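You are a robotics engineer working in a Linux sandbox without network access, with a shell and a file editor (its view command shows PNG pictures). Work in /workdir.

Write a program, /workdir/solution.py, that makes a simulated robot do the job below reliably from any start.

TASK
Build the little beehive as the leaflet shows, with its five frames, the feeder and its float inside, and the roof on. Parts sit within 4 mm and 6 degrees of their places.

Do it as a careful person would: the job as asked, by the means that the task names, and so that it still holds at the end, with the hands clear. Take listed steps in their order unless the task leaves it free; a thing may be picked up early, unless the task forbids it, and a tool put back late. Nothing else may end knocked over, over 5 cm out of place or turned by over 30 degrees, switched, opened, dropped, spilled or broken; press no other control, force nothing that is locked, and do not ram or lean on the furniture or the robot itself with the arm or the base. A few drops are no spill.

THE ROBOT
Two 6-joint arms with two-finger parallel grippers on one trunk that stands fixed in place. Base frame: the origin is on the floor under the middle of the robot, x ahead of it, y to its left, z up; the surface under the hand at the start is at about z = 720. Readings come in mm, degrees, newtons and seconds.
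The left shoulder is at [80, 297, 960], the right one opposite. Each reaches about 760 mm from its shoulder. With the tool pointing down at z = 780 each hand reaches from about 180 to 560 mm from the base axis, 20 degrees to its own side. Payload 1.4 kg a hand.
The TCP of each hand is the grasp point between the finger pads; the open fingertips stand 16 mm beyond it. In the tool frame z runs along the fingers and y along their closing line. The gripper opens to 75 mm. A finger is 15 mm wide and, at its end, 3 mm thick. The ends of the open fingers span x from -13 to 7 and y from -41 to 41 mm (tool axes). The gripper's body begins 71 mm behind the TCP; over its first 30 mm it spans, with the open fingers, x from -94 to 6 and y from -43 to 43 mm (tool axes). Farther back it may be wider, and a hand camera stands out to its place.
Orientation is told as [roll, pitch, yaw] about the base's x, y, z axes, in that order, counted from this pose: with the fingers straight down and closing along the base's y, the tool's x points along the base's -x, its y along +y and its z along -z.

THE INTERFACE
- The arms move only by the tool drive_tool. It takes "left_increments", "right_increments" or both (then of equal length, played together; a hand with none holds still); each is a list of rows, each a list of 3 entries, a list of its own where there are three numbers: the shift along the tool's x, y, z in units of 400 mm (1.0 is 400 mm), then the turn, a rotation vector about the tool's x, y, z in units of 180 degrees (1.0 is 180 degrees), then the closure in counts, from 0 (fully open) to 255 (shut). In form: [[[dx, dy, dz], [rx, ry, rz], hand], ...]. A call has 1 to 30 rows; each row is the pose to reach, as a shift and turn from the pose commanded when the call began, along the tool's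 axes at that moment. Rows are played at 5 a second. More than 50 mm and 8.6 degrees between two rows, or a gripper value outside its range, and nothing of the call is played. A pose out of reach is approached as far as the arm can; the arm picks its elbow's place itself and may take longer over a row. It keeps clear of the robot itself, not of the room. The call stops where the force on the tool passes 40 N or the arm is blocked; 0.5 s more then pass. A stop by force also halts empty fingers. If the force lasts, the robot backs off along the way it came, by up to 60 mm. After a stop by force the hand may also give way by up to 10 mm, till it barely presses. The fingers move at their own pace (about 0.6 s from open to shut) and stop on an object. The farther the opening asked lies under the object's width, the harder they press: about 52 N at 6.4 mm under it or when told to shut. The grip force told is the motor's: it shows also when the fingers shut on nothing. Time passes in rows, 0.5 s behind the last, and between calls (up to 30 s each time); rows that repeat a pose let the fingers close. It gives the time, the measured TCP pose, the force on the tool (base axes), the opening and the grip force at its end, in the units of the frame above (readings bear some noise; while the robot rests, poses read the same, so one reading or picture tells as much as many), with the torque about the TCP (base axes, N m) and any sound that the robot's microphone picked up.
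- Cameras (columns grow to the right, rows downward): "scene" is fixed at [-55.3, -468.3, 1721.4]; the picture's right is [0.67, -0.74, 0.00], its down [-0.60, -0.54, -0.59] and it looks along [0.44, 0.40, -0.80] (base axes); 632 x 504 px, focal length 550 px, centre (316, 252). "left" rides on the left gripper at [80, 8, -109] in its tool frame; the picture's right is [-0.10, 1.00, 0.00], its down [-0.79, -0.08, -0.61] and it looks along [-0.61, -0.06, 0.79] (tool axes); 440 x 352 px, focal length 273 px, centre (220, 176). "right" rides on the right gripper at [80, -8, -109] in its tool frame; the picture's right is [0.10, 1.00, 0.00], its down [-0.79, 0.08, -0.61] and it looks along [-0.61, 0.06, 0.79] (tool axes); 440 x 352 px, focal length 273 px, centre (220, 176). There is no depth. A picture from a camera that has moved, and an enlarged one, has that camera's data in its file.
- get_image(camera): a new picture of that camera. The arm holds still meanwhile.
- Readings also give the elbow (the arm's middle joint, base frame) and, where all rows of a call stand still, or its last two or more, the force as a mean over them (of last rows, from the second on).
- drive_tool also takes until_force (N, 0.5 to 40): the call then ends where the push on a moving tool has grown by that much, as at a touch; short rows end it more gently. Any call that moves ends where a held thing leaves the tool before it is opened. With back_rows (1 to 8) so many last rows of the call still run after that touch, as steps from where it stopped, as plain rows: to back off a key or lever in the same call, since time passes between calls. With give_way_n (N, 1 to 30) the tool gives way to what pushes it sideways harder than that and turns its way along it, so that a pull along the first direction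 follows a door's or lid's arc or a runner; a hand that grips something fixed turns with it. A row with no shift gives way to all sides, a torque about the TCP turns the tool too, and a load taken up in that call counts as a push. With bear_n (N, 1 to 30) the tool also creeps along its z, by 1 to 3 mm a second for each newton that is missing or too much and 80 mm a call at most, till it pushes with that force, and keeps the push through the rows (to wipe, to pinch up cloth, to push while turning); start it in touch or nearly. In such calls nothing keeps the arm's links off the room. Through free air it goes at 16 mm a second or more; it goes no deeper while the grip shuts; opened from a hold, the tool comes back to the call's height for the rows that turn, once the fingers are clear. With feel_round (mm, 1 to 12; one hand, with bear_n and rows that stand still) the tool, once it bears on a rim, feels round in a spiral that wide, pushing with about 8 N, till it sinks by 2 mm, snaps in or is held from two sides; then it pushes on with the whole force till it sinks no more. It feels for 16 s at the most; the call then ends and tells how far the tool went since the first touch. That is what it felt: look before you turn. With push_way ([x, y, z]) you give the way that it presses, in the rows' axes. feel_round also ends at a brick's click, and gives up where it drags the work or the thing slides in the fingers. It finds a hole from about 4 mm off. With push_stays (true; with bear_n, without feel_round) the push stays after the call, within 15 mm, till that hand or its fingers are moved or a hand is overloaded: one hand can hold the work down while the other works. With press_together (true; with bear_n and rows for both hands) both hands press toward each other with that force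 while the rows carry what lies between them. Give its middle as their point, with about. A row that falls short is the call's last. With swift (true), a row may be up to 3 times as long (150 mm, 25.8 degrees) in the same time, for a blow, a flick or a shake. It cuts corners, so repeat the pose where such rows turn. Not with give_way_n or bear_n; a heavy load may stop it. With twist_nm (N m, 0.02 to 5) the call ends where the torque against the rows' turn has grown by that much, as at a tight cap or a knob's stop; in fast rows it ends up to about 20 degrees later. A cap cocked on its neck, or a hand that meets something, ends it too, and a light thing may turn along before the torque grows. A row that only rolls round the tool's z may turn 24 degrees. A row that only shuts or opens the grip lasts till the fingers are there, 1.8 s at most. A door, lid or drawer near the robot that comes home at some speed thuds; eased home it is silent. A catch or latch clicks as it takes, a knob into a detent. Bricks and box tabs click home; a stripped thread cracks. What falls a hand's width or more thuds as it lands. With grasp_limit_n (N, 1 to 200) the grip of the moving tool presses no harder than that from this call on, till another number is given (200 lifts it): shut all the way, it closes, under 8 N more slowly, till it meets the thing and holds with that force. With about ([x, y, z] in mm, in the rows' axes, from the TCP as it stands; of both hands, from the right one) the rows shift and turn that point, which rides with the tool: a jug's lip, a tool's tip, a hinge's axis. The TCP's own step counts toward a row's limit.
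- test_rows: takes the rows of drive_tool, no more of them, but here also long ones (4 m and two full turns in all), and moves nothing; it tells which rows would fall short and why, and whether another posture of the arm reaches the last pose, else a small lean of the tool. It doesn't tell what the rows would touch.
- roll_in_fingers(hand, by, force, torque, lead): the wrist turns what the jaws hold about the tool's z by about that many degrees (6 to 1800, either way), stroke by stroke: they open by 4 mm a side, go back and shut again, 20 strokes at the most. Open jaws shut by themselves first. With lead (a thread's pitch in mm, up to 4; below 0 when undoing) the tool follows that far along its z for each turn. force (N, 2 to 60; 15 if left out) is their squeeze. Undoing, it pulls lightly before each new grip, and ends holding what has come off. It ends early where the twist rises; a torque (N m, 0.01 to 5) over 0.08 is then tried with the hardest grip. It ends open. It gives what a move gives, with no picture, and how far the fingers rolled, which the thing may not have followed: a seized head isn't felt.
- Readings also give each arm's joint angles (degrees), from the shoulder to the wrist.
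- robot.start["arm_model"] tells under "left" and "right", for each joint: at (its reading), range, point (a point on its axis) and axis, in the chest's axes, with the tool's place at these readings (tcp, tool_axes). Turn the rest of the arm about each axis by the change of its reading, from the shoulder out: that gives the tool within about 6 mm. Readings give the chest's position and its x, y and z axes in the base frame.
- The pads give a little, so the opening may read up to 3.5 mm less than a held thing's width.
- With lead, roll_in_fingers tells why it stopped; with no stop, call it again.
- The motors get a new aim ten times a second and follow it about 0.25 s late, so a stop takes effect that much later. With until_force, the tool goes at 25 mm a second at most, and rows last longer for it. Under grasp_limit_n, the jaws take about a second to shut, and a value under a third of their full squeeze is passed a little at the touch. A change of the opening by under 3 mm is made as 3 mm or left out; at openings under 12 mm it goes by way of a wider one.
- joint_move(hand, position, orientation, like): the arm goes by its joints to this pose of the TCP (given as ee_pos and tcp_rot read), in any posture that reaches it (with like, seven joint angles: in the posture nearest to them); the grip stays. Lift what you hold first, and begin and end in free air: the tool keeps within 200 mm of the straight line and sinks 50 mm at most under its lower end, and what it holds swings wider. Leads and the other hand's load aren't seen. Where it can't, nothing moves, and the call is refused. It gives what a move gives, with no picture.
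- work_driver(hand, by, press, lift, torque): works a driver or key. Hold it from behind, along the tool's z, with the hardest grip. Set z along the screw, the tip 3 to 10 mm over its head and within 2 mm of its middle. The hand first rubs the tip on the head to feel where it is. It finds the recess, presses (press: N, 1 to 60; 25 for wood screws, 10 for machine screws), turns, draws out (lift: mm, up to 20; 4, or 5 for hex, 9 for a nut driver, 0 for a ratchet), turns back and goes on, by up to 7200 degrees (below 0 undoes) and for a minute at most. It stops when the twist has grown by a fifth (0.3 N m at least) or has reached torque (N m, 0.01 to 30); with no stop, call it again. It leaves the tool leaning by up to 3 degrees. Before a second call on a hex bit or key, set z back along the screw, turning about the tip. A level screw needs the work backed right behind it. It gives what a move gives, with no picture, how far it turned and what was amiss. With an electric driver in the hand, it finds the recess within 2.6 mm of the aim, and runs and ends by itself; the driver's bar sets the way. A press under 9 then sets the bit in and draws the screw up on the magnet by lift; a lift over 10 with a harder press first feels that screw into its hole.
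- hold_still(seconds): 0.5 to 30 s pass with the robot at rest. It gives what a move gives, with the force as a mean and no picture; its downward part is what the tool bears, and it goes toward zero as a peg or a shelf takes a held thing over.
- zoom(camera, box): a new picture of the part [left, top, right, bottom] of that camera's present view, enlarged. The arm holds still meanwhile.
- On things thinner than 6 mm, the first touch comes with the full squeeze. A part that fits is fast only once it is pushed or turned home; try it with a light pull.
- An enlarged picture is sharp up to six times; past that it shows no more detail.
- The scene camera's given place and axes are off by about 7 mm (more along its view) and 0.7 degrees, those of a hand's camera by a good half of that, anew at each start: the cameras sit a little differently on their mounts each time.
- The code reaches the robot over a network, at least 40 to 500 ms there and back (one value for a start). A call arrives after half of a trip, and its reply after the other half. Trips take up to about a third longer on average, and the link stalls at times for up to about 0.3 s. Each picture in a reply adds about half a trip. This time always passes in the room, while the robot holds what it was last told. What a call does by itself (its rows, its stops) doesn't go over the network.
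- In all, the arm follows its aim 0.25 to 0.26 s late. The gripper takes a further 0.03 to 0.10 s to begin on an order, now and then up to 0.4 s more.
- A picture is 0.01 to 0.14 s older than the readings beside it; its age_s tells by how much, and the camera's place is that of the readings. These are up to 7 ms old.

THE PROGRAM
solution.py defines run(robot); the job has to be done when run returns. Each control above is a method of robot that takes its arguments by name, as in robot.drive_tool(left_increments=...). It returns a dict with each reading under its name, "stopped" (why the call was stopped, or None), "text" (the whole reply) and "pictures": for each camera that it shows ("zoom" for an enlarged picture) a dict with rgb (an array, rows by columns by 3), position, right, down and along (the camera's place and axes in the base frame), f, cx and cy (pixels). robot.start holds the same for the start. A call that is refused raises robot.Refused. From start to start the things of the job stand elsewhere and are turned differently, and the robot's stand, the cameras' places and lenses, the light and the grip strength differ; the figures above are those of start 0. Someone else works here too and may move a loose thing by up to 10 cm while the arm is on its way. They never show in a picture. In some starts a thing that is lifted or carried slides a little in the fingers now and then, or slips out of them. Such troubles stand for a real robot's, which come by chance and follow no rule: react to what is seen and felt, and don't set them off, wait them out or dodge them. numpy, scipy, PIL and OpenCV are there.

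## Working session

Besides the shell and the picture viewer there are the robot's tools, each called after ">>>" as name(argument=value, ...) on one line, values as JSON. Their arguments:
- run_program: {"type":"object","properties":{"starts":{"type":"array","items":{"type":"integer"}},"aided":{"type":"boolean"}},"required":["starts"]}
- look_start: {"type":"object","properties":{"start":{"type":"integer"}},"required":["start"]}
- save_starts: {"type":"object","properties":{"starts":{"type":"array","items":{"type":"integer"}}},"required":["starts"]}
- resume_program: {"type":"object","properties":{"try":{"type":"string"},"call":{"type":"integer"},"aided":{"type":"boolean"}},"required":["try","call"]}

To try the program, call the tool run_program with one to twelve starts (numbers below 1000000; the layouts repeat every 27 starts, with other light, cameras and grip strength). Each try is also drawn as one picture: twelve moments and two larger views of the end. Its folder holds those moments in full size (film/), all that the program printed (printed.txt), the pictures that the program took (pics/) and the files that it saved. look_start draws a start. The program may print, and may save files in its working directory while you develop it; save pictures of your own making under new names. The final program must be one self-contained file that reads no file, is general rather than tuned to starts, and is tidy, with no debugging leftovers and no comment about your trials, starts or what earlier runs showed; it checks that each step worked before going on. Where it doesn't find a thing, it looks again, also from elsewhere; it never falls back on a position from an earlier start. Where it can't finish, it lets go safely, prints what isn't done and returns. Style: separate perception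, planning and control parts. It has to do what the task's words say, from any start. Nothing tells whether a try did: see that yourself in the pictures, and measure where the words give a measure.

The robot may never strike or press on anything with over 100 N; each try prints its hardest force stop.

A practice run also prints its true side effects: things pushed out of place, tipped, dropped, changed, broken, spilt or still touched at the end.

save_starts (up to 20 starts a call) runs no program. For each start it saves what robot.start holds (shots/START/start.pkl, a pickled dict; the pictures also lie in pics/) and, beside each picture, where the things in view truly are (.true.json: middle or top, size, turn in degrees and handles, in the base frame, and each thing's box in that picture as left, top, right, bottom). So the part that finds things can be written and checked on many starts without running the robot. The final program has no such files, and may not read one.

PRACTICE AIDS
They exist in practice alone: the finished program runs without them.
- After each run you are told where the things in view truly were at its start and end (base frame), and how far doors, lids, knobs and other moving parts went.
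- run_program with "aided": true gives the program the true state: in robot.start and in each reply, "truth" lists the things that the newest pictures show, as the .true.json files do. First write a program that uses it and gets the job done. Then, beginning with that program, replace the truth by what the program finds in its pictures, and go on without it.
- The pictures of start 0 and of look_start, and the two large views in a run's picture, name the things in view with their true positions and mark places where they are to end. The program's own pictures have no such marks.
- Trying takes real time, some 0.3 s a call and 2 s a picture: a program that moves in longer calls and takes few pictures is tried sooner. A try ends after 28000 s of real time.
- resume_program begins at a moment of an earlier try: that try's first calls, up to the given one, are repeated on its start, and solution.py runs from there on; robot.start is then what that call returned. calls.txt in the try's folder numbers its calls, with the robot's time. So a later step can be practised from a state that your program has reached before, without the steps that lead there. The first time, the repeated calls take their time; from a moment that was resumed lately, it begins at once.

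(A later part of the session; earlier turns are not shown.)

>>> run_program(starts=[1042,1048,1049,1050,1051,1052,1053,1054,1055,1056,1057,1058])

```text
start 1042: the program ran to its end; ended at 1114 s after 857 calls; force stops 0; side effects: none; picture: runs/068_start1042/film.png
truly, at the start (base frame, mm): hive floor middle [389.0, 43.0, 785.0], turned -95.0 degrees; hive end wall middle [425.0, 430.0, 785.0], turned -90.0 degrees; hive end wall middle [425.0, 393.0, 785.0], turned -90.0 degrees; hive front wall middle [425.0, 349.0, 785.0], turned 0.0 degrees; hive back wall middle [425.0, 296.0, 785.0], turned 0.0 degrees; notched runner middle [425.0, 253.0, 743.0], turned 0.0 degrees; notched runner middle [425.0, 220.0, 743.0], turned 0.0 degrees; comb frame middle [455.0, -122.0, 774.0], turned -90.0 degrees; comb frame middle [455.0, -162.0, 774.0], turned -90.0 degrees; comb frame middle [455.0, -202.0, 774.0], turned -90.0 degrees; comb frame middle [455.0, -242.0, 774.0], turned -90.0 degrees; comb frame middle [455.0, -282.0, 774.0], turned -90.0 degrees; syrup feeder middle [455.0, -322.0, 774.0], turned -90.0 degrees; feeder float middle [256.0, -248.0, 726.0], turned -3.0 degrees; entrance block middle [250.0, 226.0, 735.0], turned -117.0 degrees; crown board middle [437.0, 612.0, 734.0], turned 0.0 degrees
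truly, at the end (base frame, mm): hive floor middle [318.0, 27.0, 785.0], turned 105.0 degrees; hive end wall middle [274.0, 125.0, 792.0], turned -75.0 degrees; comb frame middle [304.0, 8.0, 794.0], turned -76.0 degrees; crown board middle [300.0, 22.0, 859.0], turned -75.0 degrees; hive roof middle [299.0, 22.0, 867.0], turned -75.0 degrees
the end wall 2 has slipped out of the fingers
the hive is built; mm from their places: end wall 1: 1.6, end wall 2: 1.8, back wall: 1.7, front wall: 0.5, entrance block: 1.4, runner 1: 2.1, runner 2: 0.1, frame 1: 1.3, frame 2: 1.1, frame 3: 0.9, frame 4: 1.2, frame 5: 1.0, feeder: 1.5, float: 2.0, crown board: 0.3, cork: 0.7, roof: 1.7

start 1048: the program ran to its end; ended at 1354 s after 864 calls; force stops 0; side effects: none; picture: runs/068_start1048/film.png
truly, at the start (base frame, mm): hive floor middle [542.0, 47.0, 785.0], turned -88.0 degrees; hive end wall middle [525.0, 430.0, 785.0], turned -90.0 degrees; hive end wall middle [525.0, 393.0, 785.0], turned -90.0 degrees; hive front wall middle [525.0, 349.0, 785.0], turned 0.0 degrees; hive back wall middle [525.0, 296.0, 785.0], turned 0.0 degrees; notched runner middle [525.0, 253.0, 743.0], turned 0.0 degrees; notched runner middle [525.0, 220.0, 743.0], turned 0.0 degrees; comb frame middle [555.0, -122.0, 774.0], turned -90.0 degrees; comb frame middle [555.0, -162.0, 774.0], turned -90.0 degrees; comb frame middle [555.0, -202.0, 774.0], turned -90.0 degrees; comb frame middle [555.0, -242.0, 774.0], turned -90.0 degrees; comb frame middle [555.0, -282.0, 774.0], turned -90.0 degrees; syrup feeder middle [555.0, -322.0, 774.0], turned -90.0 degrees; feeder float middle [413.0, -210.0, 726.0], turned -64.0 degrees; entrance block middle [354.0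, 468.0, 735.0], turned 53.0 degrees; crown board middle [551.0, 608.0, 734.0], turned 108.0 degrees
truly, at the end (base frame, mm): hive floor middle [393.0, 46.0, 785.0], turned -168.0 degrees; comb frame middle [412.0, 31.0, 794.0], turned 13.0 degrees; crown board middle [397.0, 29.0, 859.0], turned 12.0 degrees; feed hole cork middle [397.0, 29.0, 858.0], turned 50.0 degrees; hive roof middle [397.0, 29.0, 867.0], turned -168.0 degrees
the hive is built; mm from their places: end wall 1: 1.9, end wall 2: 2.8, back wall: 2.1, front wall: 0.3, entrance block: 0.4, runner 1: 1.6, runner 2: 0.7, frame 1: 1.6, frame 2: 1.7, frame 3: 0.5, frame 4: 2.0, frame 5: 1.8, feeder: 0.8, float: 1.6, crown board: 1.0, cork: 1.6, roof: 1.5

start 1049: the program ran to its end; ended at 1416 s after 925 calls; force stops 0; side effects: none; picture: runs/068_start1049/film.png
truly, at the start (base frame, mm): hive floor middle [440.0, 200.0, 785.0], turned 80.0 degrees; hive end wall middle [425.0, 580.0, 785.0], turned -90.0 degrees; hive end wall middle [425.0, 543.0, 785.0], turned -90.0 degrees; hive front wall middle [425.0, 499.0, 785.0], turned 0.0 degrees; hive back wall middle [425.0, 446.0, 785.0], turned 0.0 degrees; notched runner middle [425.0, 403.0, 743.0], turned 0.0 degrees; notched runner middle [425.0, 370.0, 743.0], turned 0.0 degrees; comb frame middle [455.0, 28.0, 774.0], turned -90.0 degrees; comb frame middle [455.0, -12.0, 774.0], turned -90.0 degrees; comb frame middle [455.0, -52.0, 774.0], turned -90.0 degrees; comb frame middle [455.0, -92.0, 774.0], turned -90.0 degrees; comb frame middle [455.0, -132.0, 774.0], turned -90.0 degrees; syrup feeder middle [455.0, -172.0, 774.0], turned -90.0 degrees; feeder float middle [307.0, -134.0, 726.0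], turned -58.0 degrees; entrance block middle [242.0, 541.0, 735.0], turned -71.0 degrees; crown board middle [528.0, 809.0, 734.0], turned 179.0 degrees
truly, at the end (base frame, mm): hive floor middle [336.0, 214.0, 785.0], turned 83.0 degrees; hive end wall middle [302.0, 112.0, 792.0], turned 83.0 degrees; hive end wall middle [332.0, 322.0, 792.0], turned 83.0 degrees; hive front wall middle [386.0, 207.0, 792.0], turned -97.0 degrees; hive back wall middle [248.0, 226.0, 792.0], turned 83.0 degrees; notched runner middle [380.0, 208.0, 828.0], turned -97.0 degrees; notched runner middle [254.0, 225.0, 828.0], turned -97.0 degrees; comb frame middle [306.0, 143.0, 794.0], turned 82.0 degrees; comb frame middle [310.0, 172.0, 794.0], turned 82.0 degrees; comb frame middle [314.0, 202.0, 794.0], turned 83.0 degrees; comb frame middle [318.0, 231.0, 794.0], turned 83.0 degrees; comb frame middle [324.0, 261.0, 794.0], turned -98.0 degrees; syrup feeder middle [328.0, 290.0, 794.0], turned -98.0 degrees; crown board middle [576.0, 826.0, 734.0], turned 179.0 degrees; feed hole cork middle [234.0, 74.0, 732.0], turned -165.0 degrees; hive roof middle [513.0, -376.0, 754.0], turned -24.0 degrees
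the crown board has been moved
no way to set the crown board aside
no way to set the crown board aside
no way to set the crown board aside
no way to set the crown board aside
no way to set the crown board aside
no way to set the crown board aside
the hive has caught on something
giving up, the crown board isn't in its place; not done: crown board, cork, roof

start 1050: the program ran to its end; ended at 1248 s after 819 calls; force stops 0; side effects: none; picture: runs/068_start1050/film.png
truly, at the start (base frame, mm): hive floor middle [430.0, 50.0, 785.0], turned 86.0 degrees; hive end wall middle [425.0, 430.0, 785.0], turned -90.0 degrees; hive end wall middle [425.0, 393.0, 785.0], turned -90.0 degrees; hive front wall middle [425.0, 349.0, 785.0], turned 0.0 degrees; hive back wall middle [425.0, 296.0, 785.0], turned 0.0 degrees; notched runner middle [425.0, 253.0, 743.0], turned 0.0 degrees; notched runner middle [425.0, 220.0, 743.0], turned 0.0 degrees; comb frame middle [455.0, -122.0, 774.0], turned -90.0 degrees; comb frame middle [455.0, -162.0, 774.0], turned -90.0 degrees; comb frame middle [455.0, -202.0, 774.0], turned -90.0 degrees; comb frame middle [455.0, -242.0, 774.0], turned -90.0 degrees; comb frame middle [455.0, -282.0, 774.0], turned -90.0 degrees; syrup feeder middle [455.0, -322.0, 774.0], turned -90.0 degrees; feeder float middle [249.0, -6.0, 726.0], turned -1.0 degrees; entrance block middle [264.0, 158.0, 735.0], turned 41.0 degrees; crown board middle [517.0, 612.0, 734.0], turned 166.0 degrees
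truly, at the end (base frame, mm): hive floor middle [333.0, 20.0, 785.0], turned -174.0 degrees; hive end wall middle [229.0, -8.0, 792.0], turned -174.0 degrees; comb frame middle [320.0, 0.0, 794.0], turned 5.0 degrees; entrance block middle [326.0, 88.0, 750.0], turned 6.0 degrees; crown board middle [335.0, -2.0, 859.0], turned 6.0 degrees; hive roof middle [335.0, -1.0, 867.0], turned -174.0 degrees
the hive is built; mm from their places: end wall 1: 1.8, end wall 2: 1.1, back wall: 1.3, front wall: 0.7, entrance block: 1.2, runner 1: 0.9, runner 2: 1.0, frame 1: 2.1, frame 2: 1.9, frame 3: 1.6, frame 4: 1.5, frame 5: 0.8, feeder: 0.8, float: 1.9, crown board: 2.2, cork: 1.8, roof: 1.5

start 1051: the program ran to its end; ended at 1046 s after 841 calls; force stops 0; side effects: none; picture: runs/068_start1051/film.png
truly, at the start (base frame, mm): hive floor middle [465.0, 37.0, 785.0], turned -83.0 degrees; hive end wall middle [525.0, 430.0, 785.0], turned -90.0 degrees; hive end wall middle [525.0, 393.0, 785.0], turned -90.0 degrees; hive front wall middle [525.0, 349.0, 785.0], turned 0.0 degrees; hive back wall middle [525.0, 296.0, 785.0], turned 0.0 degrees; notched runner middle [525.0, 253.0, 743.0], turned 0.0 degrees; notched runner middle [525.0, 220.0, 743.0], turned 0.0 degrees; comb frame middle [555.0, -122.0, 774.0], turned -90.0 degrees; comb frame middle [555.0, -162.0, 774.0], turned -90.0 degrees; comb frame middle [555.0, -202.0, 774.0], turned -90.0 degrees; comb frame middle [555.0, -242.0, 774.0], turned -90.0 degrees; comb frame middle [555.0, -282.0, 774.0], turned -90.0 degrees; syrup feeder middle [555.0, -322.0, 774.0], turned -90.0 degrees; feeder float middle [441.0, -376.0, 726.0], turned -118.0 degrees; entrance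 block middle [353.0, 253.0, 735.0], turned -68.0 degrees; crown board middle [606.0, 637.0, 734.0], turned -159.0 degrees
truly, at the end (base frame, mm): hive floor middle [393.0, 56.0, 785.0], turned -172.0 degrees; hive end wall middle [291.0, 21.0, 792.0], turned -172.0 degrees; hive front wall middle [387.0, 105.0, 792.0], turned 8.0 degrees; comb frame middle [382.0, 35.0, 794.0], turned 8.0 degrees; entrance block middle [384.0, 123.0, 750.0], turned 8.0 degrees; crown board middle [396.0, 37.0, 859.0], turned 8.0 degrees; hive roof middle [396.0, 38.0, 867.0], turned -172.0 degrees
the frame 5 has slipped out of the fingers
the hive is built; mm from their places: end wall 1: 2.2, end wall 2: 0.6, back wall: 2.2, front wall: 1.1, entrance block: 1.5, runner 1: 2.1, runner 2: 0.7, frame 1: 3.0, frame 2: 2.4, frame 3: 2.1, frame 4: 2.2, frame 5: 1.4, feeder: 2.0, float: 2.2, crown board: 0.7, cork: 1.4, roof: 1.4

start 1052: the program ran to its end; ended at 1124 s after 821 calls; force stops 0; side effects: none; picture: runs/068_start1052/film.png
truly, at the start (base frame, mm): hive floor middle [504.0, -13.0, 785.0], turned -80.0 degrees; hive end wall middle [525.0, 380.0, 785.0], turned -90.0 degrees; hive end wall middle [525.0, 343.0, 785.0], turned -90.0 degrees; hive front wall middle [525.0, 299.0, 785.0], turned 0.0 degrees; hive back wall middle [525.0, 246.0, 785.0], turned 0.0 degrees; notched runner middle [525.0, 203.0, 743.0], turned 0.0 degrees; notched runner middle [525.0, 170.0, 743.0], turned 0.0 degrees; comb frame middle [555.0, -172.0, 774.0], turned -90.0 degrees; comb frame middle [555.0, -212.0, 774.0], turned -90.0 degrees; comb frame middle [555.0, -252.0, 774.0], turned -90.0 degrees; comb frame middle [555.0, -292.0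, 774.0], turned -90.0 degrees; comb frame middle [555.0, -332.0, 774.0], turned -90.0 degrees; syrup feeder middle [555.0, -372.0, 774.0], turned -90.0 degrees; feeder float middle [389.0, -316.0, 726.0], turned -143.0 degrees; entrance block middle [355.0, 422.0, 735.0], turned 74.0 degrees; crown board middle [512.0, 558.0, 734.0], turned -178.0 degrees
truly, at the end (base frame, mm): hive floor middle [401.0, -13.0, 785.0], turned -170.0 degrees; hive end wall middle [301.0, -52.0, 792.0], turned -170.0 degrees; hive front wall middle [394.0, 37.0, 792.0], turned 10.0 degrees; comb frame middle [391.0, -34.0, 794.0], turned 9.0 degrees; entrance block middle [389.0, 54.0, 750.0], turned 10.0 degrees; crown board middle [405.0, -32.0, 859.0], turned 10.0 degrees; hive roof middle [405.0, -32.0, 867.0], turned -170.0 degrees
the hive is built; mm from their places: end wall 1: 1.9, end wall 2: 1.4, back wall: 2.0, front wall: 1.9, entrance block: 1.6, runner 1: 1.9, runner 2: 2.3, frame 1: 1.8, frame 2: 1.9, frame 3: 1.4, frame 4: 1.3, frame 5: 1.3, feeder: 0.5, float: 1.5, crown board: 0.9, cork: 0.8, roof: 0.6

start 1053: the program ran to its end; ended at 1417 s after 911 calls; force stops 0; side effects: none; picture: runs/068_start1053/film.png
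truly, at the start (base frame, mm): hive floor middle [484.0, 207.0, 785.0], turned 179.0 degrees; hive end wall middle [475.0, 580.0, 785.0], turned -90.0 degrees; hive end wall middle [475.0, 543.0, 785.0], turned -90.0 degrees; hive front wall middle [475.0, 500.0, 785.0], turned 0.0 degrees; hive back wall middle [475.0, 447.0, 785.0], turned 0.0 degrees; notched runner middle [475.0, 403.0, 743.0], turned 0.0 degrees; notched runner middle [475.0, 370.0, 743.0], turned 0.0 degrees; comb frame middle [505.0, 28.0, 774.0], turned -90.0 degrees; comb frame middle [505.0, -12.0, 774.0], turned -90.0 degrees; comb frame middle [505.0, -52.0, 774.0], turned -90.0 degrees; comb frame middle [505.0, -92.0, 774.0], turned -90.0 degrees; comb frame middle [505.0, -132.0, 774.0], turned -90.0 degrees; syrup feeder middle [505.0, -172.0, 774.0], turned -90.0 degrees; feeder float middle [348.0, -10.0, 726.0], turned -3.0 degrees; entrance block middle [309.0, 352.0, 735.0], turned -97.0 degrees; crown board middle [557.0, 756.0, 734.0], turned 158.0 degrees
truly, at the end (base frame, mm): hive floor middle [341.0, 177.0, 785.0], turned -150.0 degrees; hive end wall middle [258.0, 106.0, 792.0], turned -150.0 degrees; hive front wall middle [316.0, 221.0, 792.0], turned 30.0 degrees; hive back wall middle [385.0, 100.0, 792.0], turned -150.0 degrees; crown board middle [350.0, 160.0, 859.0], turned 30.0 degrees; feed hole cork middle [349.0, 159.0, 858.0], turned 55.0 degrees; hive roof middle [351.0, 161.0, 867.0], turned -150.0 degrees
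the hive is built; mm from their places: end wall 1: 0.9, end wall 2: 0.4, back wall: 0.4, front wall: 0.7, entrance block: 1.6, runner 1: 1.4, runner 2: 0.6, frame 1: 1.8, frame 2: 2.7, frame 3: 1.6, frame 4: 1.5, frame 5: 2.0, feeder: 1.1, float: 1.6, crown board: 0.8, cork: 1.6, roof: 1.5

start 1054: the program ran to its end; ended at 990 s after 822 calls; force stops 0; side effects: none; picture: runs/068_start1054/film.png
truly, at the start (base frame, mm): hive floor middle [475.0, 43.0, 785.0], turned -81.0 degrees; hive end wall middle [525.0, 430.0, 785.0], turned -90.0 degrees; hive end wall middle [525.0, 393.0, 785.0], turned -90.0 degrees; hive front wall middle [525.0, 349.0, 785.0], turned 0.0 degrees; hive back wall middle [525.0, 296.0, 785.0], turned 0.0 degrees; notched runner middle [525.0, 253.0, 743.0], turned 0.0 degrees; notched runner middle [525.0, 220.0, 743.0], turned 0.0 degrees; comb frame middle [555.0, -122.0, 774.0], turned -90.0 degrees; comb frame middle [555.0, -162.0, 774.0], turned -90.0 degrees; comb frame middle [555.0, -202.0, 774.0], turned -90.0 degrees; comb frame middle [555.0, -242.0, 774.0], turned -90.0 degrees; comb frame middle [555.0, -282.0, 774.0], turned -90.0 degrees; syrup feeder middle [555.0, -322.0, 774.0], turned -90.0 degrees; feeder float middle [355.0, -189.0, 726.0], turned -141.0 degrees; entrance block middle [338.0, 241.0, 735.0], turned 118.0 degrees; crown board middle [493.0, 624.0, 734.0], turned -132.0 degrees
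truly, at the end (base frame, mm): hive floor middle [420.0, 44.0, 785.0], turned -179.0 degrees; hive end wall middle [315.0, 21.0, 792.0], turned -179.0 degrees; hive back wall middle [423.0, -44.0, 792.0], turned -179.0 degrees; comb frame middle [437.0, 26.0, 794.0], turned 2.0 degrees; crown board middle [419.0, 25.0, 859.0], turned -178.0 degrees; feed hole cork middle [418.0, 25.0, 858.0], turned -129.0 degrees; hive roof middle [419.0, 25.0, 867.0], turned 2.0 degrees
the crown board has been moved
the crown board has been moved
the hive is built; mm from their places: end wall 1: 2.0, end wall 2: 1.9, back wall: 1.8, front wall: 0.7, entrance block: 1.1, runner 1: 2.3, runner 2: 0.8, frame 1: 1.8, frame 2: 1.8, frame 3: 1.4, frame 4: 1.4, frame 5: 1.5, feeder: 1.4, float: 1.5, crown board: 1.8, cork: 2.3, roof: 1.4

start 1055: the program ran to its end; ended at 1202 s after 823 calls; force stops 0; side effects: none; picture: runs/068_start1055/film.png
truly, at the start (base frame, mm): hive floor middle [441.0, 185.0, 785.0], turned 97.0 degrees; hive end wall middle [475.0, 580.0, 785.0], turned -90.0 degrees; hive end wall middle [475.0, 543.0, 785.0], turned -90.0 degrees; hive front wall middle [475.0, 500.0, 785.0], turned 0.0 degrees; hive back wall middle [475.0, 447.0, 785.0], turned 0.0 degrees; notched runner middle [475.0, 403.0, 743.0], turned 0.0 degrees; notched runner middle [475.0, 370.0, 743.0], turned 0.0 degrees; comb frame middle [505.0, 28.0, 774.0], turned -90.0 degrees; comb frame middle [505.0, -12.0, 774.0], turned -90.0 degrees; comb frame middle [505.0, -52.0, 774.0], turned -90.0 degrees; comb frame middle [505.0, -92.0, 774.0], turned -90.0 degrees; comb frame middle [505.0, -132.0, 774.0], turned -90.0 degrees; syrup feeder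 middle [505.0, -172.0, 774.0], turned -90.0 degrees; feeder float middle [291.0, -266.0, 726.0], turned 158.0 degrees; entrance block middle [291.0, 600.0, 735.0], turned 76.0 degrees; crown board middle [513.0, 765.0, 734.0], turned 152.0 degrees
truly, at the end (base frame, mm): hive floor middle [355.0, 200.0, 785.0], turned -152.0 degrees; hive end wall middle [269.0, 135.0, 792.0], turned -152.0 degrees; hive back wall middle [398.0, 123.0, 792.0], turned -152.0 degrees; crown board middle [364.0, 184.0, 859.0], turned 28.0 degrees; feed hole cork middle [364.0, 183.0, 858.0], turned -142.0 degrees; hive roof middle [364.0, 185.0, 867.0], turned 28.0 degrees
no way to bring the entrance block to its place
the left hand didn't get where it was sent: it fell short
the crown board has been moved
the hive is built; mm from their places: end wall 1: 1.8, end wall 2: 1.8, back wall: 1.8, front wall: 0.3, entrance block: 0.2, runner 1: 1.9, runner 2: 0.5, frame 1: 1.5, frame 2: 0.8, frame 3: 1.2, frame 4: 1.3, frame 5: 1.7, feeder: 0.6, float: 1.6, crown board: 0.3, cork: 1.0, roof: 1.2

start 1056: the program ran to its end; ended at 1352 s after 781 calls; force stops 0; side effects: none; picture: runs/068_start1056/film.png
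truly, at the start (base frame, mm): hive floor middle [409.0, 161.0, 785.0], turned 170.0 degrees; hive end wall middle [425.0, 530.0, 785.0], turned -90.0 degrees; hive end wall middle [425.0, 493.0, 785.0], turned -90.0 degrees; hive front wall middle [425.0, 449.0, 785.0], turned 0.0 degrees; hive back wall middle [425.0, 396.0, 785.0], turned 0.0 degrees; notched runner middle [425.0, 353.0, 743.0], turned 0.0 degrees; notched runner middle [425.0, 320.0, 743.0], turned 0.0 degrees; comb frame middle [455.0, -22.0, 774.0], turned -90.0 degrees; comb frame middle [455.0, -62.0, 774.0], turned -90.0 degrees; comb frame middle [455.0, -102.0, 774.0], turned -90.0 degrees; comb frame middle [455.0, -142.0, 774.0], turned -90.0 degrees; comb frame middle [455.0, -182.0, 774.0], turned -90.0 degrees; syrup feeder middle [455.0, -222.0, 774.0], turned -90.0 degrees; feeder float middle [277.0, -261.0, 726.0], turned 108.0 degrees; entrance block middle [230.0, 275.0, 735.0], turned 112.0 degrees; crown board middle [573.0, 744.0, 734.0], turned -155.0 degrees
truly, at the end (base frame, mm): hive floor middle [338.0, 116.0, 785.0], turned -150.0 degrees; hive front wall middle [314.0, 160.0, 792.0], turned 30.0 degrees; entrance block middle [305.0, 175.0, 750.0], turned -150.0 degrees; crown board middle [347.0, 99.0, 859.0], turned -150.0 degrees; feed hole cork middle [347.0, 98.0, 858.0], turned -147.0 degrees; hive roof middle [347.0, 100.0, 867.0], turned 29.0 degrees
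the float has been moved
the hive is built; mm from their places: end wall 1: 0.7, end wall 2: 0.2, back wall: 1.6, front wall: 1.7, entrance block: 1.7, runner 1: 2.3, runner 2: 1.4, frame 1: 1.8, frame 2: 2.1, frame 3: 1.9, frame 4: 1.3, frame 5: 2.1, feeder: 1.2, float: 1.5, crown board: 0.9, cork: 1.0, roof: 0.8

start 1057: the program ran to its end; ended at 1110 s after 782 calls; force stops 0; side effects: none; picture: runs/068_start1057/film.png
truly, at the start (base frame, mm): hive floor middle [420.0, 146.0, 785.0], turned -95.0 degrees; hive end wall middle [425.0, 530.0, 785.0], turned -90.0 degrees; hive end wall middle [425.0, 493.0, 785.0], turned -90.0 degrees; hive front wall middle [425.0, 449.0, 785.0], turned 0.0 degrees; hive back wall middle [425.0, 396.0, 785.0], turned 0.0 degrees; notched runner middle [425.0, 353.0, 743.0], turned 0.0 degrees; notched runner middle [425.0, 320.0, 743.0], turned 0.0 degrees; comb frame middle [455.0, -22.0, 774.0], turned -90.0 degrees; comb frame middle [455.0, -62.0, 774.0], turned -90.0 degrees; comb frame middle [455.0, -102.0, 774.0], turned -90.0 degrees; syrup feeder middle [455.0, -222.0, 774.0], turned -90.0 degrees; feeder float middle [279.0, -66.0, 726.0], turned 123.0 degrees; entrance block middle [241.0, 377.0, 735.0], turned -153.0 degrees; crown board middle [479.0, 719.0, 734.0], turned 161.0 degrees; feed hole cork middle [240.0, -161.0, 732.0], turned 114.0 degrees; hive roof middle [502.0, -398.0, 754.0], turned 148.0 degrees
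truly, at the end (base frame, mm): hive floor middle [404.0, 148.0, 785.0], turned -95.0 degrees; hive end wall middle [415.0, 40.0, 792.0], turned -95.0 degrees; hive front wall middle [353.0, 151.0, 792.0], turned 85.0 degrees; entrance block middle [336.0, 154.0, 750.0], turned 85.0 degrees; crown board middle [423.0, 147.0, 859.0], turned 85.0 degrees; feed hole cork middle [424.0, 147.0, 858.0], turned -165.0 degrees; hive roof middle [423.0, 148.0, 867.0], turned -95.0 degrees
the hive is built; mm from their places: end wall 1: 1.1, end wall 2: 1.3, back wall: 1.9, front wall: 0.6, entrance block: 1.2, runner 1: 2.0, runner 2: 0.3, frame 1: 0.7, frame 2: 0.8, frame 3: 0.4, frame 4: 1.1, frame 5: 0.5, feeder: 1.7, float: 1.7, crown board: 0.7, cork: 1.3, roof: 1.8

start 1058: the program ran to its end; ended at 1094 s after 811 calls; force stops 0; side effects: none; picture: runs/068_start1058/film.png
truly, at the start (base frame, mm): hive floor middle [293.0, 14.0, 785.0], turned -86.0 degrees; hive end wall middle [375.0, 380.0, 785.0], turned -90.0 degrees; hive end wall middle [375.0, 343.0, 785.0], turned -90.0 degrees; hive front wall middle [375.0, 299.0, 785.0], turned 0.0 degrees; hive back wall middle [375.0, 246.0, 785.0], turned 0.0 degrees; notched runner middle [375.0, 203.0, 743.0], turned 0.0 degrees; notched runner middle [375.0, 170.0, 743.0], turned 0.0 degrees; comb frame middle [405.0, -172.0, 774.0], turned -90.0 degrees; comb frame middle [405.0, -212.0, 774.0], turned -90.0 degrees; comb frame middle [405.0, -252.0, 774.0], turned -90.0 degrees; comb frame middle [405.0, -292.0, 774.0], turned -90.0 degrees; comb frame middle [405.0, -332.0, 774.0], turned -90.0 degrees; syrup feeder middle [405.0, -372.0, 774.0], turned -90.0 degrees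; entrance block middle [193.0, 360.0, 735.0], turned -31.0 degrees; crown board middle [442.0, 559.0, 734.0], turned -117.0 degrees; feed hole cork middle [489.0, -77.0, 732.0], turned -171.0 degrees
truly, at the end (base frame, mm): hive floor middle [325.0, 12.0, 785.0], turned -165.0 degrees; hive front wall middle [313.0, 61.0, 792.0], turned 15.0 degrees; hive back wall middle [348.0, -73.0, 792.0], turned -165.0 degrees; comb frame middle [345.0, -1.0, 794.0], turned 14.0 degrees; entrance block middle [306.0, 78.0, 750.0], turned 15.0 degrees; crown board middle [329.0, -6.0, 859.0], turned -165.0 degrees; feed hole cork middle [329.0, -6.0, 858.0], turned 25.0 degrees; hive roof middle [329.0, -5.0, 867.0], turned -165.0 degrees
the cork has been moved
the cork has been moved
the hive is built; mm from their places: end wall 1: 0.9, end wall 2: 1.8, back wall: 1.0, front wall: 1.5, entrance block: 1.1, runner 1: 1.1, runner 2: 1.6, frame 1: 2.9, frame 2: 2.6, frame 3: 2.3, frame 4: 1.9, frame 5: 2.2, feeder: 1.7, float: 1.8, crown board: 0.7, cork: 1.2, roof: 1.7
```

```bash
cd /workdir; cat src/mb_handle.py
```

```text
from ma_scout import *

# ======================================================================================
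# Control 3: handling a part. One hand works while the other one's camera watches.
# ======================================================================================


class Moved(Trouble):
    """A thing isn't where it was when the plan was made."""


class Missed(Trouble):
    """The fingers haven't found a thing where it was believed to be."""


class Jammed(Trouble):
    """The load has caught on something."""


class Berth:
    """Where a load is let go. Entry gives that pose as the belief now has it; base is the thing that takes the load.

    Stroke and rims are as in a step. A load that doesn't rest there goes the last of its way by itself.
    """

    def __init__(self, base, entry, stroke, rims=(), rests=True):
        self.base, self.entry, self.stroke, self.rims, self.rests = base, entry, stroke, rims, rests

    def above(self, height):
        return self.entry() @ shift(0, 0, height)

    def heights(self, thing):
        """How far the thing's corners are above where they will be at the entry."""
        return (thing.corners - moved(self.entry(), thing.shape.corners))[:, 2]


class Handler:
    def __init__(self, belief, eyes, scout):
        self.belief, self.eyes, self.scout = belief, eyes, scout
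        self.watcher = None

    # ---- looking

    def pictures(self, hand, thing, thorough=False):
        """Pictures of a thing from the working hand and from aside."""
        cameras = [self.watcher] * bool(self.watcher) + ["scene"] * (thorough or thing.name in SMALL or not self.watcher)
        return [self.eyes.take(hand.side)] + [self.eyes.take(camera, surrounds(thing, 35)) for camera in cameras]

    def look(self, hand, berth, unrest=0.0, thorough=False):
        """Looks at the load and its berth, each of which may have moved by this share of a slip or a nudge."""
        shaky = [thing for thing in (hand.load, berth.base) if thing is not None and thing.name not in RACKS]
        for thing in shaky:
            self.eyes.loosen(thing, unrest)
        return self.eyes.explain(self.pictures(hand, hand.load, thorough), shaky)

    def seek(self, hand, root, picture):
        """Finds a thing that has been moved on the bench."""
        log("NOTE seek", root.name)
        self.belief.lose(root)
        if root.name in LIDS and root.fallen:
            raise Missed(f"the {root.name} doesn't lie as it seemed to")
        if not self.eyes.find(picture, root):
            self.watcher, root.fallen = None, root.name in SMALL
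            hand.rise(120)
            self.scout.locate([root])

    def shows_or_seek(self, hand, root, picture):
        """Seeks a loose thing that is missing in a picture; tells whether the picture says anything of it."""
        fit = self.eyes.explain([picture], [root])
        if fit.denies(self.belief.family(root)):
            self.seek(hand, root, picture)
        return fit.seen(self.belief.family(root))[1] >= 10

    def sight(self, hand, thing):
        """Makes sure that a thing is still where it was, by the other cameras if it is hidden from the hand's own."""
        root, before, tool, other = thing.line[-1], thing.pose, hand.pose, other_side(hand.side)
        if root.name not in LOOSE:
            self.eyes.look(hand.side)
            return
        self.eyes.loosen(root, 0.25)
        if not (self.shows_or_seek(hand, root, self.eyes.take(hand.side))
                or self.shows_or_seek(hand, root, self.eyes.take("scene", surrounds(root, 110)))):
            log("NOTE hidden", root.name)
            if self.scout.turn_to(other, root.middle, 380, 35):
                self.shows_or_seek(hand, root, self.eyes.take(other))
            self.clear_for(hand.side, ())
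        if (np.array(gap(before, thing.pose)) > (15, 8)).any():
            raise Moved(f"the {root.name} has been moved")
        if gap(tool, hand.pose)[0] > 15:
            raise Trouble(f"the {root.name} didn't show where the {hand.side} hand was to take it")

    # ---- sharing the room

    def clear_for(self, side, keep_off, stage=None):
        """Gets the other hand out of the way of these shapes, to watch the stage if there is one."""
        other, self.watcher = other_side(side), None
        for last_try in (False, True):
            try:
                if stage is None:
                    self.scout.park(other)
                elif self.scout.watch(other, stage, keep_off):
                    self.watcher = other
                return
            except NoWay:
                if last_try:
                    raise
                self.scout.park(side)

    def travel(self, hand, goal):
        """Goes by a clear way; the other hand leaves if it is what bars the way."""
        try:
            hand.travel(goal)
        except NoWay:
            self.clear_for(hand.side, ())
            hand.travel(goal)

    # ---- taking

    def reach(self, hand, thing, tool, grips):
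        """Brings the open fingers around a thing; the tool's pose is given in the thing's axes."""
        hand.grip(grips.opening)
        self.travel(hand, grips.back(thing.pose @ tool, HOVER))
        self.sight(hand, thing)
        hand.move((grips.back(thing.pose @ tool, 25), hand.SLOW))
        hand.learn(0.6)
        for _ in range(3):
            goal = thing.pose @ tool
            hand.move((grips.back(goal, 7), hand.SLOW), (goal, hand.CREEP))
            off = np.array(gap(hand.pose, goal))
            if off[0] > 9:
                break
            if (off < (7, 4)).all():
                hand.learn(0.5)
            self.eyes.look(hand.side)
            off = np.array(gap(hand.pose, thing.pose @ tool))
            log("reach", thing.name, tw(inv(thing.pose @ tool) @ hand.pose))
            if (off < (1.7, 1.5)).all():
                return
        if (off > (4.5, 4)).any():
            raise Missed(f"the {hand.side} hand can't get at the {thing.name}")

    def grasp(self, hand, thing, tool, grips):
        self.reach(hand, thing, tool, grips)
        hand.grip(0)
        if not -3.6 < hand.opening - grips.width < 2.5:
            hand.grip(grips.opening)
            raise Missed(f"the fingers didn't shut on the {thing.name}")

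    def hold(self, hand, thing, plan):
        """Grips a thing, which from then on is this hand's load."""
        self.grasp(hand, thing, plan.open, plan.grips)
        self.belief.attach(thing, hand.model)
        hand.load, hand.hold = thing, hand.opening
        pads, skew = plan.held @ shift(0, 0, 10), gap(plan.open, plan.held)[1]
        self.belief.loosen(thing, spread(np.array([0.7, 1.5, 0.7]) + skew / 8, np.array([1, 0.7, 1]) + skew / 4), pads)
        self.belief.observe(thing, hand.model, inv(plan.held), spread((np.inf, 0.3, np.inf), (0.4, np.inf, 0.3)), pads)

    def take(self, hand, thing, plan):
        """Grips a thing and lifts it clear."""
        self.hold(hand, thing, plan)
        low, high = plan.grips.back(hand.pose, 10), plan.grips.back(hand.pose, HOVER)
        hand.move((low, hand.CREEP), (plan.sidestep @ low, hand.SLOW), (plan.sidestep @ high, hand.SLOW), jolt=0.1)
        self.eyes.look(hand.side, [thing])
        log("in hand", hand.opening, tw(inv(plan.held) @ inv(thing.local)))

    def hand_over(self, giver, taker, slot):
        """Passes the load to the other hand."""
        thing, meeting = giver.load, plan_hand_over(slot, giver.side, inv(giver.load.local), giver.opening)
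        if meeting is None:
            raise NoWay(f"no way to pass the {thing.name} on")
        pose, grips, grip = meeting
        log("NOTE hand over", giver.side, tw(pose), tw(grips.held[grip]))
        self.clear_for(giver.side, ())
        giver.travel(pose @ inv(thing.local))
        self.eyes.explain(self.pictures(giver, thing), [thing])
        try:
            self.hold(taker, thing, Transfer(taker.side, grips, grip))
        except Missed:
            taker.move((grips.back(taker.pose, HOVER), taker.SLOW))
            self.eyes.loosen(thing, 0.5)
            raise
        giver.load = None
        giver.grip(giver.hold + 16, (grips.back(giver.pose, HOVER), giver.SLOW))
        self.eyes.explain([self.eyes.take(side) for side in SIDES], [thing])
        log("in hand", taker.opening, tw(inv(grips.held[grip]) @ inv(thing.local)))

    def let_go(self, hand, parent, leeway, aside=np.eye(4)):
        """Opens the fingers by this much and draws them off, stepping aside if one of them has no room to open."""
        thing, hand.load = hand.load, None
        self.belief.attach(thing, parent)
        start = aside @ hand.pose
        hand.grip(hand.hold + leeway, *zip((start, *way_off(start)), (hand.CREEP, hand.CREEP, hand.SLOW)))
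        hand.learn(0.8)

    # ---- setting down

    def align(self, hand, berth, height, tolerance, height_tolerance=2.2):
        """Brings the load straight above its entry, always coming from above so that the joints' friction acts alike."""
        thing = hand.load
        foot = thing.shape.corners[::2] if thing.shape.bounds[1, 2] > 100 else thing.shape.corners
        for share in (0.6, 0.45, 0.35, 0.35, 0.35):
            if not hand.lower(lifted(berth.entry(), height) @ inv(thing.local)):
                raise Jammed(f"the {thing.name} has caught on something")
            hand.learn(share)
            self.look(hand, berth)
            goal = lifted(berth.entry(), height)
            off = moved(thing.pose, foot) - moved(goal, foot)
            log("align", tw(inv(goal) @ thing.pose), "%.2f" % self.belief.doubt(thing, berth.base))
            if np.abs(off[:, :2] @ goal[:2, :2]).max() < tolerance and np.abs(off[:, 2]).max() < height_tolerance:
                return

    def pass_rim(self, hand, berth, rim, tolerance):
        """Gets the load past a narrow opening: straight if it will go, else by feeling round."""
        thing = hand.load
        for feel in (False, True, True):
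            self.align(hand, berth, rim + 3, tolerance)
            hand.move((lifted(berth.entry(), max(rim - 7, -0.5)) @ inv(thing.local), hand.CREEP), jolt=0.1)
            self.look(hand, berth, 0.1)
            log("pushed", tw(inv(berth.entry()) @ thing.pose))
            if feel and berth.heights(thing).max() >= rim - 2.8:
                hand.bear(5, feel=3)
                self.look(hand, berth, 0.1)
                log("felt", tw(inv(berth.entry()) @ thing.pose))
            if berth.heights(thing).max() < rim - 2.8:
                return
        raise Jammed(f"the {thing.name} won't go in")

    def seat(self, hand, berth):
        """Sets the load down on its seat, pressing only if it doesn't get there by itself."""
        thing = hand.load
        if berth.heights(thing).min() > 12:
            self.align(hand, berth, 4, 1.0)
        hand.move((lifted(berth.entry(), -1.5) @ inv(thing.local), hand.CREEP), jolt=0.1)
        for force in (5, 9, 14, 0):
            self.look(hand, berth, 0.1)
            log("down", tw(inv(berth.entry()) @ thing.pose))
            if berth.heights(thing).mean() < 2:
                return
            if force:
                hand.bear(force, feel=3 if force > 5 else None)
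        raise Jammed(f"the {thing.name} won't go home")

    def hover(self, hand, berth):
        """Holds the load still above its entry and makes sure of where both are."""
        thing = hand.load
        for _ in range(3):
            tools = np.array([berth.above(berth.stroke), berth.entry()]) @ inv(thing.local)
            if hand.model.slack(tools).min() < 0:
                raise NoWay(f"the {hand.side} hand can't reach the {thing.name}'s place as it holds it")
            self.travel(hand, tools[0])
            hand.move((tools[0] @ thing.local @ shift(0, 0, -4) @ inv(thing.local), hand.CREEP))
            hand.learn(0.6)
            fit = self.look(hand, berth, 0.25, thorough=True)
            if berth.base is not None and berth.base.name not in RACKS and fit.denies(self.belief.family(berth.base)):
                self.seek(hand, berth.base, fit.pictures[0])
            if gap(thing.pose, berth.above(berth.stroke))[0] < 20:
                return
        raise Trouble(f"the {thing.name}'s place keeps moving")

    def set_down(self, hand, berth):
        """Brings the load to where it can be let go."""
        thing = hand.load
        for last_try in (False, False, True):
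            self.hover(hand, berth)
            try:
                for rim, tolerance in berth.rims:
                    self.pass_rim(hand, berth, rim, tolerance)
                if berth.rests:
                    self.seat(hand, berth)
                elif not berth.rims:
                    self.align(hand, berth, 0, 1.0, 1.6)
                return
            except (Jammed, Blocked) as trouble:
                hand.rise(berth.stroke - berth.heights(thing).mean())
                if isinstance(trouble, Blocked):
                    self.clear_for(hand.side, ())
                if last_try:
                    raise
                print(trouble)

    def stand(self, thing, pose, doubt):
        """The thing stands on the bench at about this pose."""
        self.belief.put(thing, None, on_table(*pose[:2, 3], yaw_of(pose)), doubt * self.eyes.NUDGE + self.eyes.LEVEL)

    def set_on_bench(self, hand, spot, leeway):
        thing = hand.load
        self.travel(hand, lifted(spot, HOVER) @ inv(thing.local))
        self.eyes.look(hand.side, [thing])
        hand.move((lifted(spot, 6) @ inv(thing.local), hand.SLOW))
        hand.learn(0.7)
        hand.move((lifted(spot, 6) @ inv(thing.local), hand.SLOW), (lifted(spot, -2) @ inv(thing.local), hand.CREEP), jolt=0.1)
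        self.let_go(hand, None, leeway)
        self.stand(thing, thing.pose, 0.4)
        self.sight(hand, thing)

    def lay_down(self, hand):
        """Lowers the load onto whatever is under it, and lets it go."""
        hand.move((lifted(hand.pose, TABLE - 3 - hand.load.corners[:, 2].min()), hand.SLOW), until_force=8)
        self.let_go(hand, None, 14)

    # ---- finding a part that has left the fingers

    def refind(self, hand, thing, guesses, dark=False):
        """Finds a part at one of these guesses, looking from elsewhere if need be.

        If the first guess lies in the dark, pictures can't refine it, and it will do that the part shows at none of the others.
        """
        near = guesses[0][1] if guesses[0][0] is None else guesses[0][0].pose @ guesses[0][1]
        middle = moved(near, thing.shape.middle)
        for elevation, aside in ((None, 0), (80, 0), (55, 60), (55, -60)):
            if elevation is not None:
                self.belief.put(thing, *guesses[0])
                self.clear_for(hand.side, ())
                hand.grip(75)
                self.scout.turn_to(hand.side, middle, 300, elevation, bearing_from(hand.side, middle) + aside)
            shows, nowhere_else = self.eyes.choose(self.pictures(hand, thing, thorough=True), thing, guesses)
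            if dark and (gap(thing.pose, near)[0] < 12 if shows else nowhere_else and elevation is not None):
                return self.belief.put(thing, *guesses[0])
            if shows:
                return
        self.belief.put(thing, *guesses[0])
        self.belief.lose(thing, fallen=thing.name in SMALL)
```

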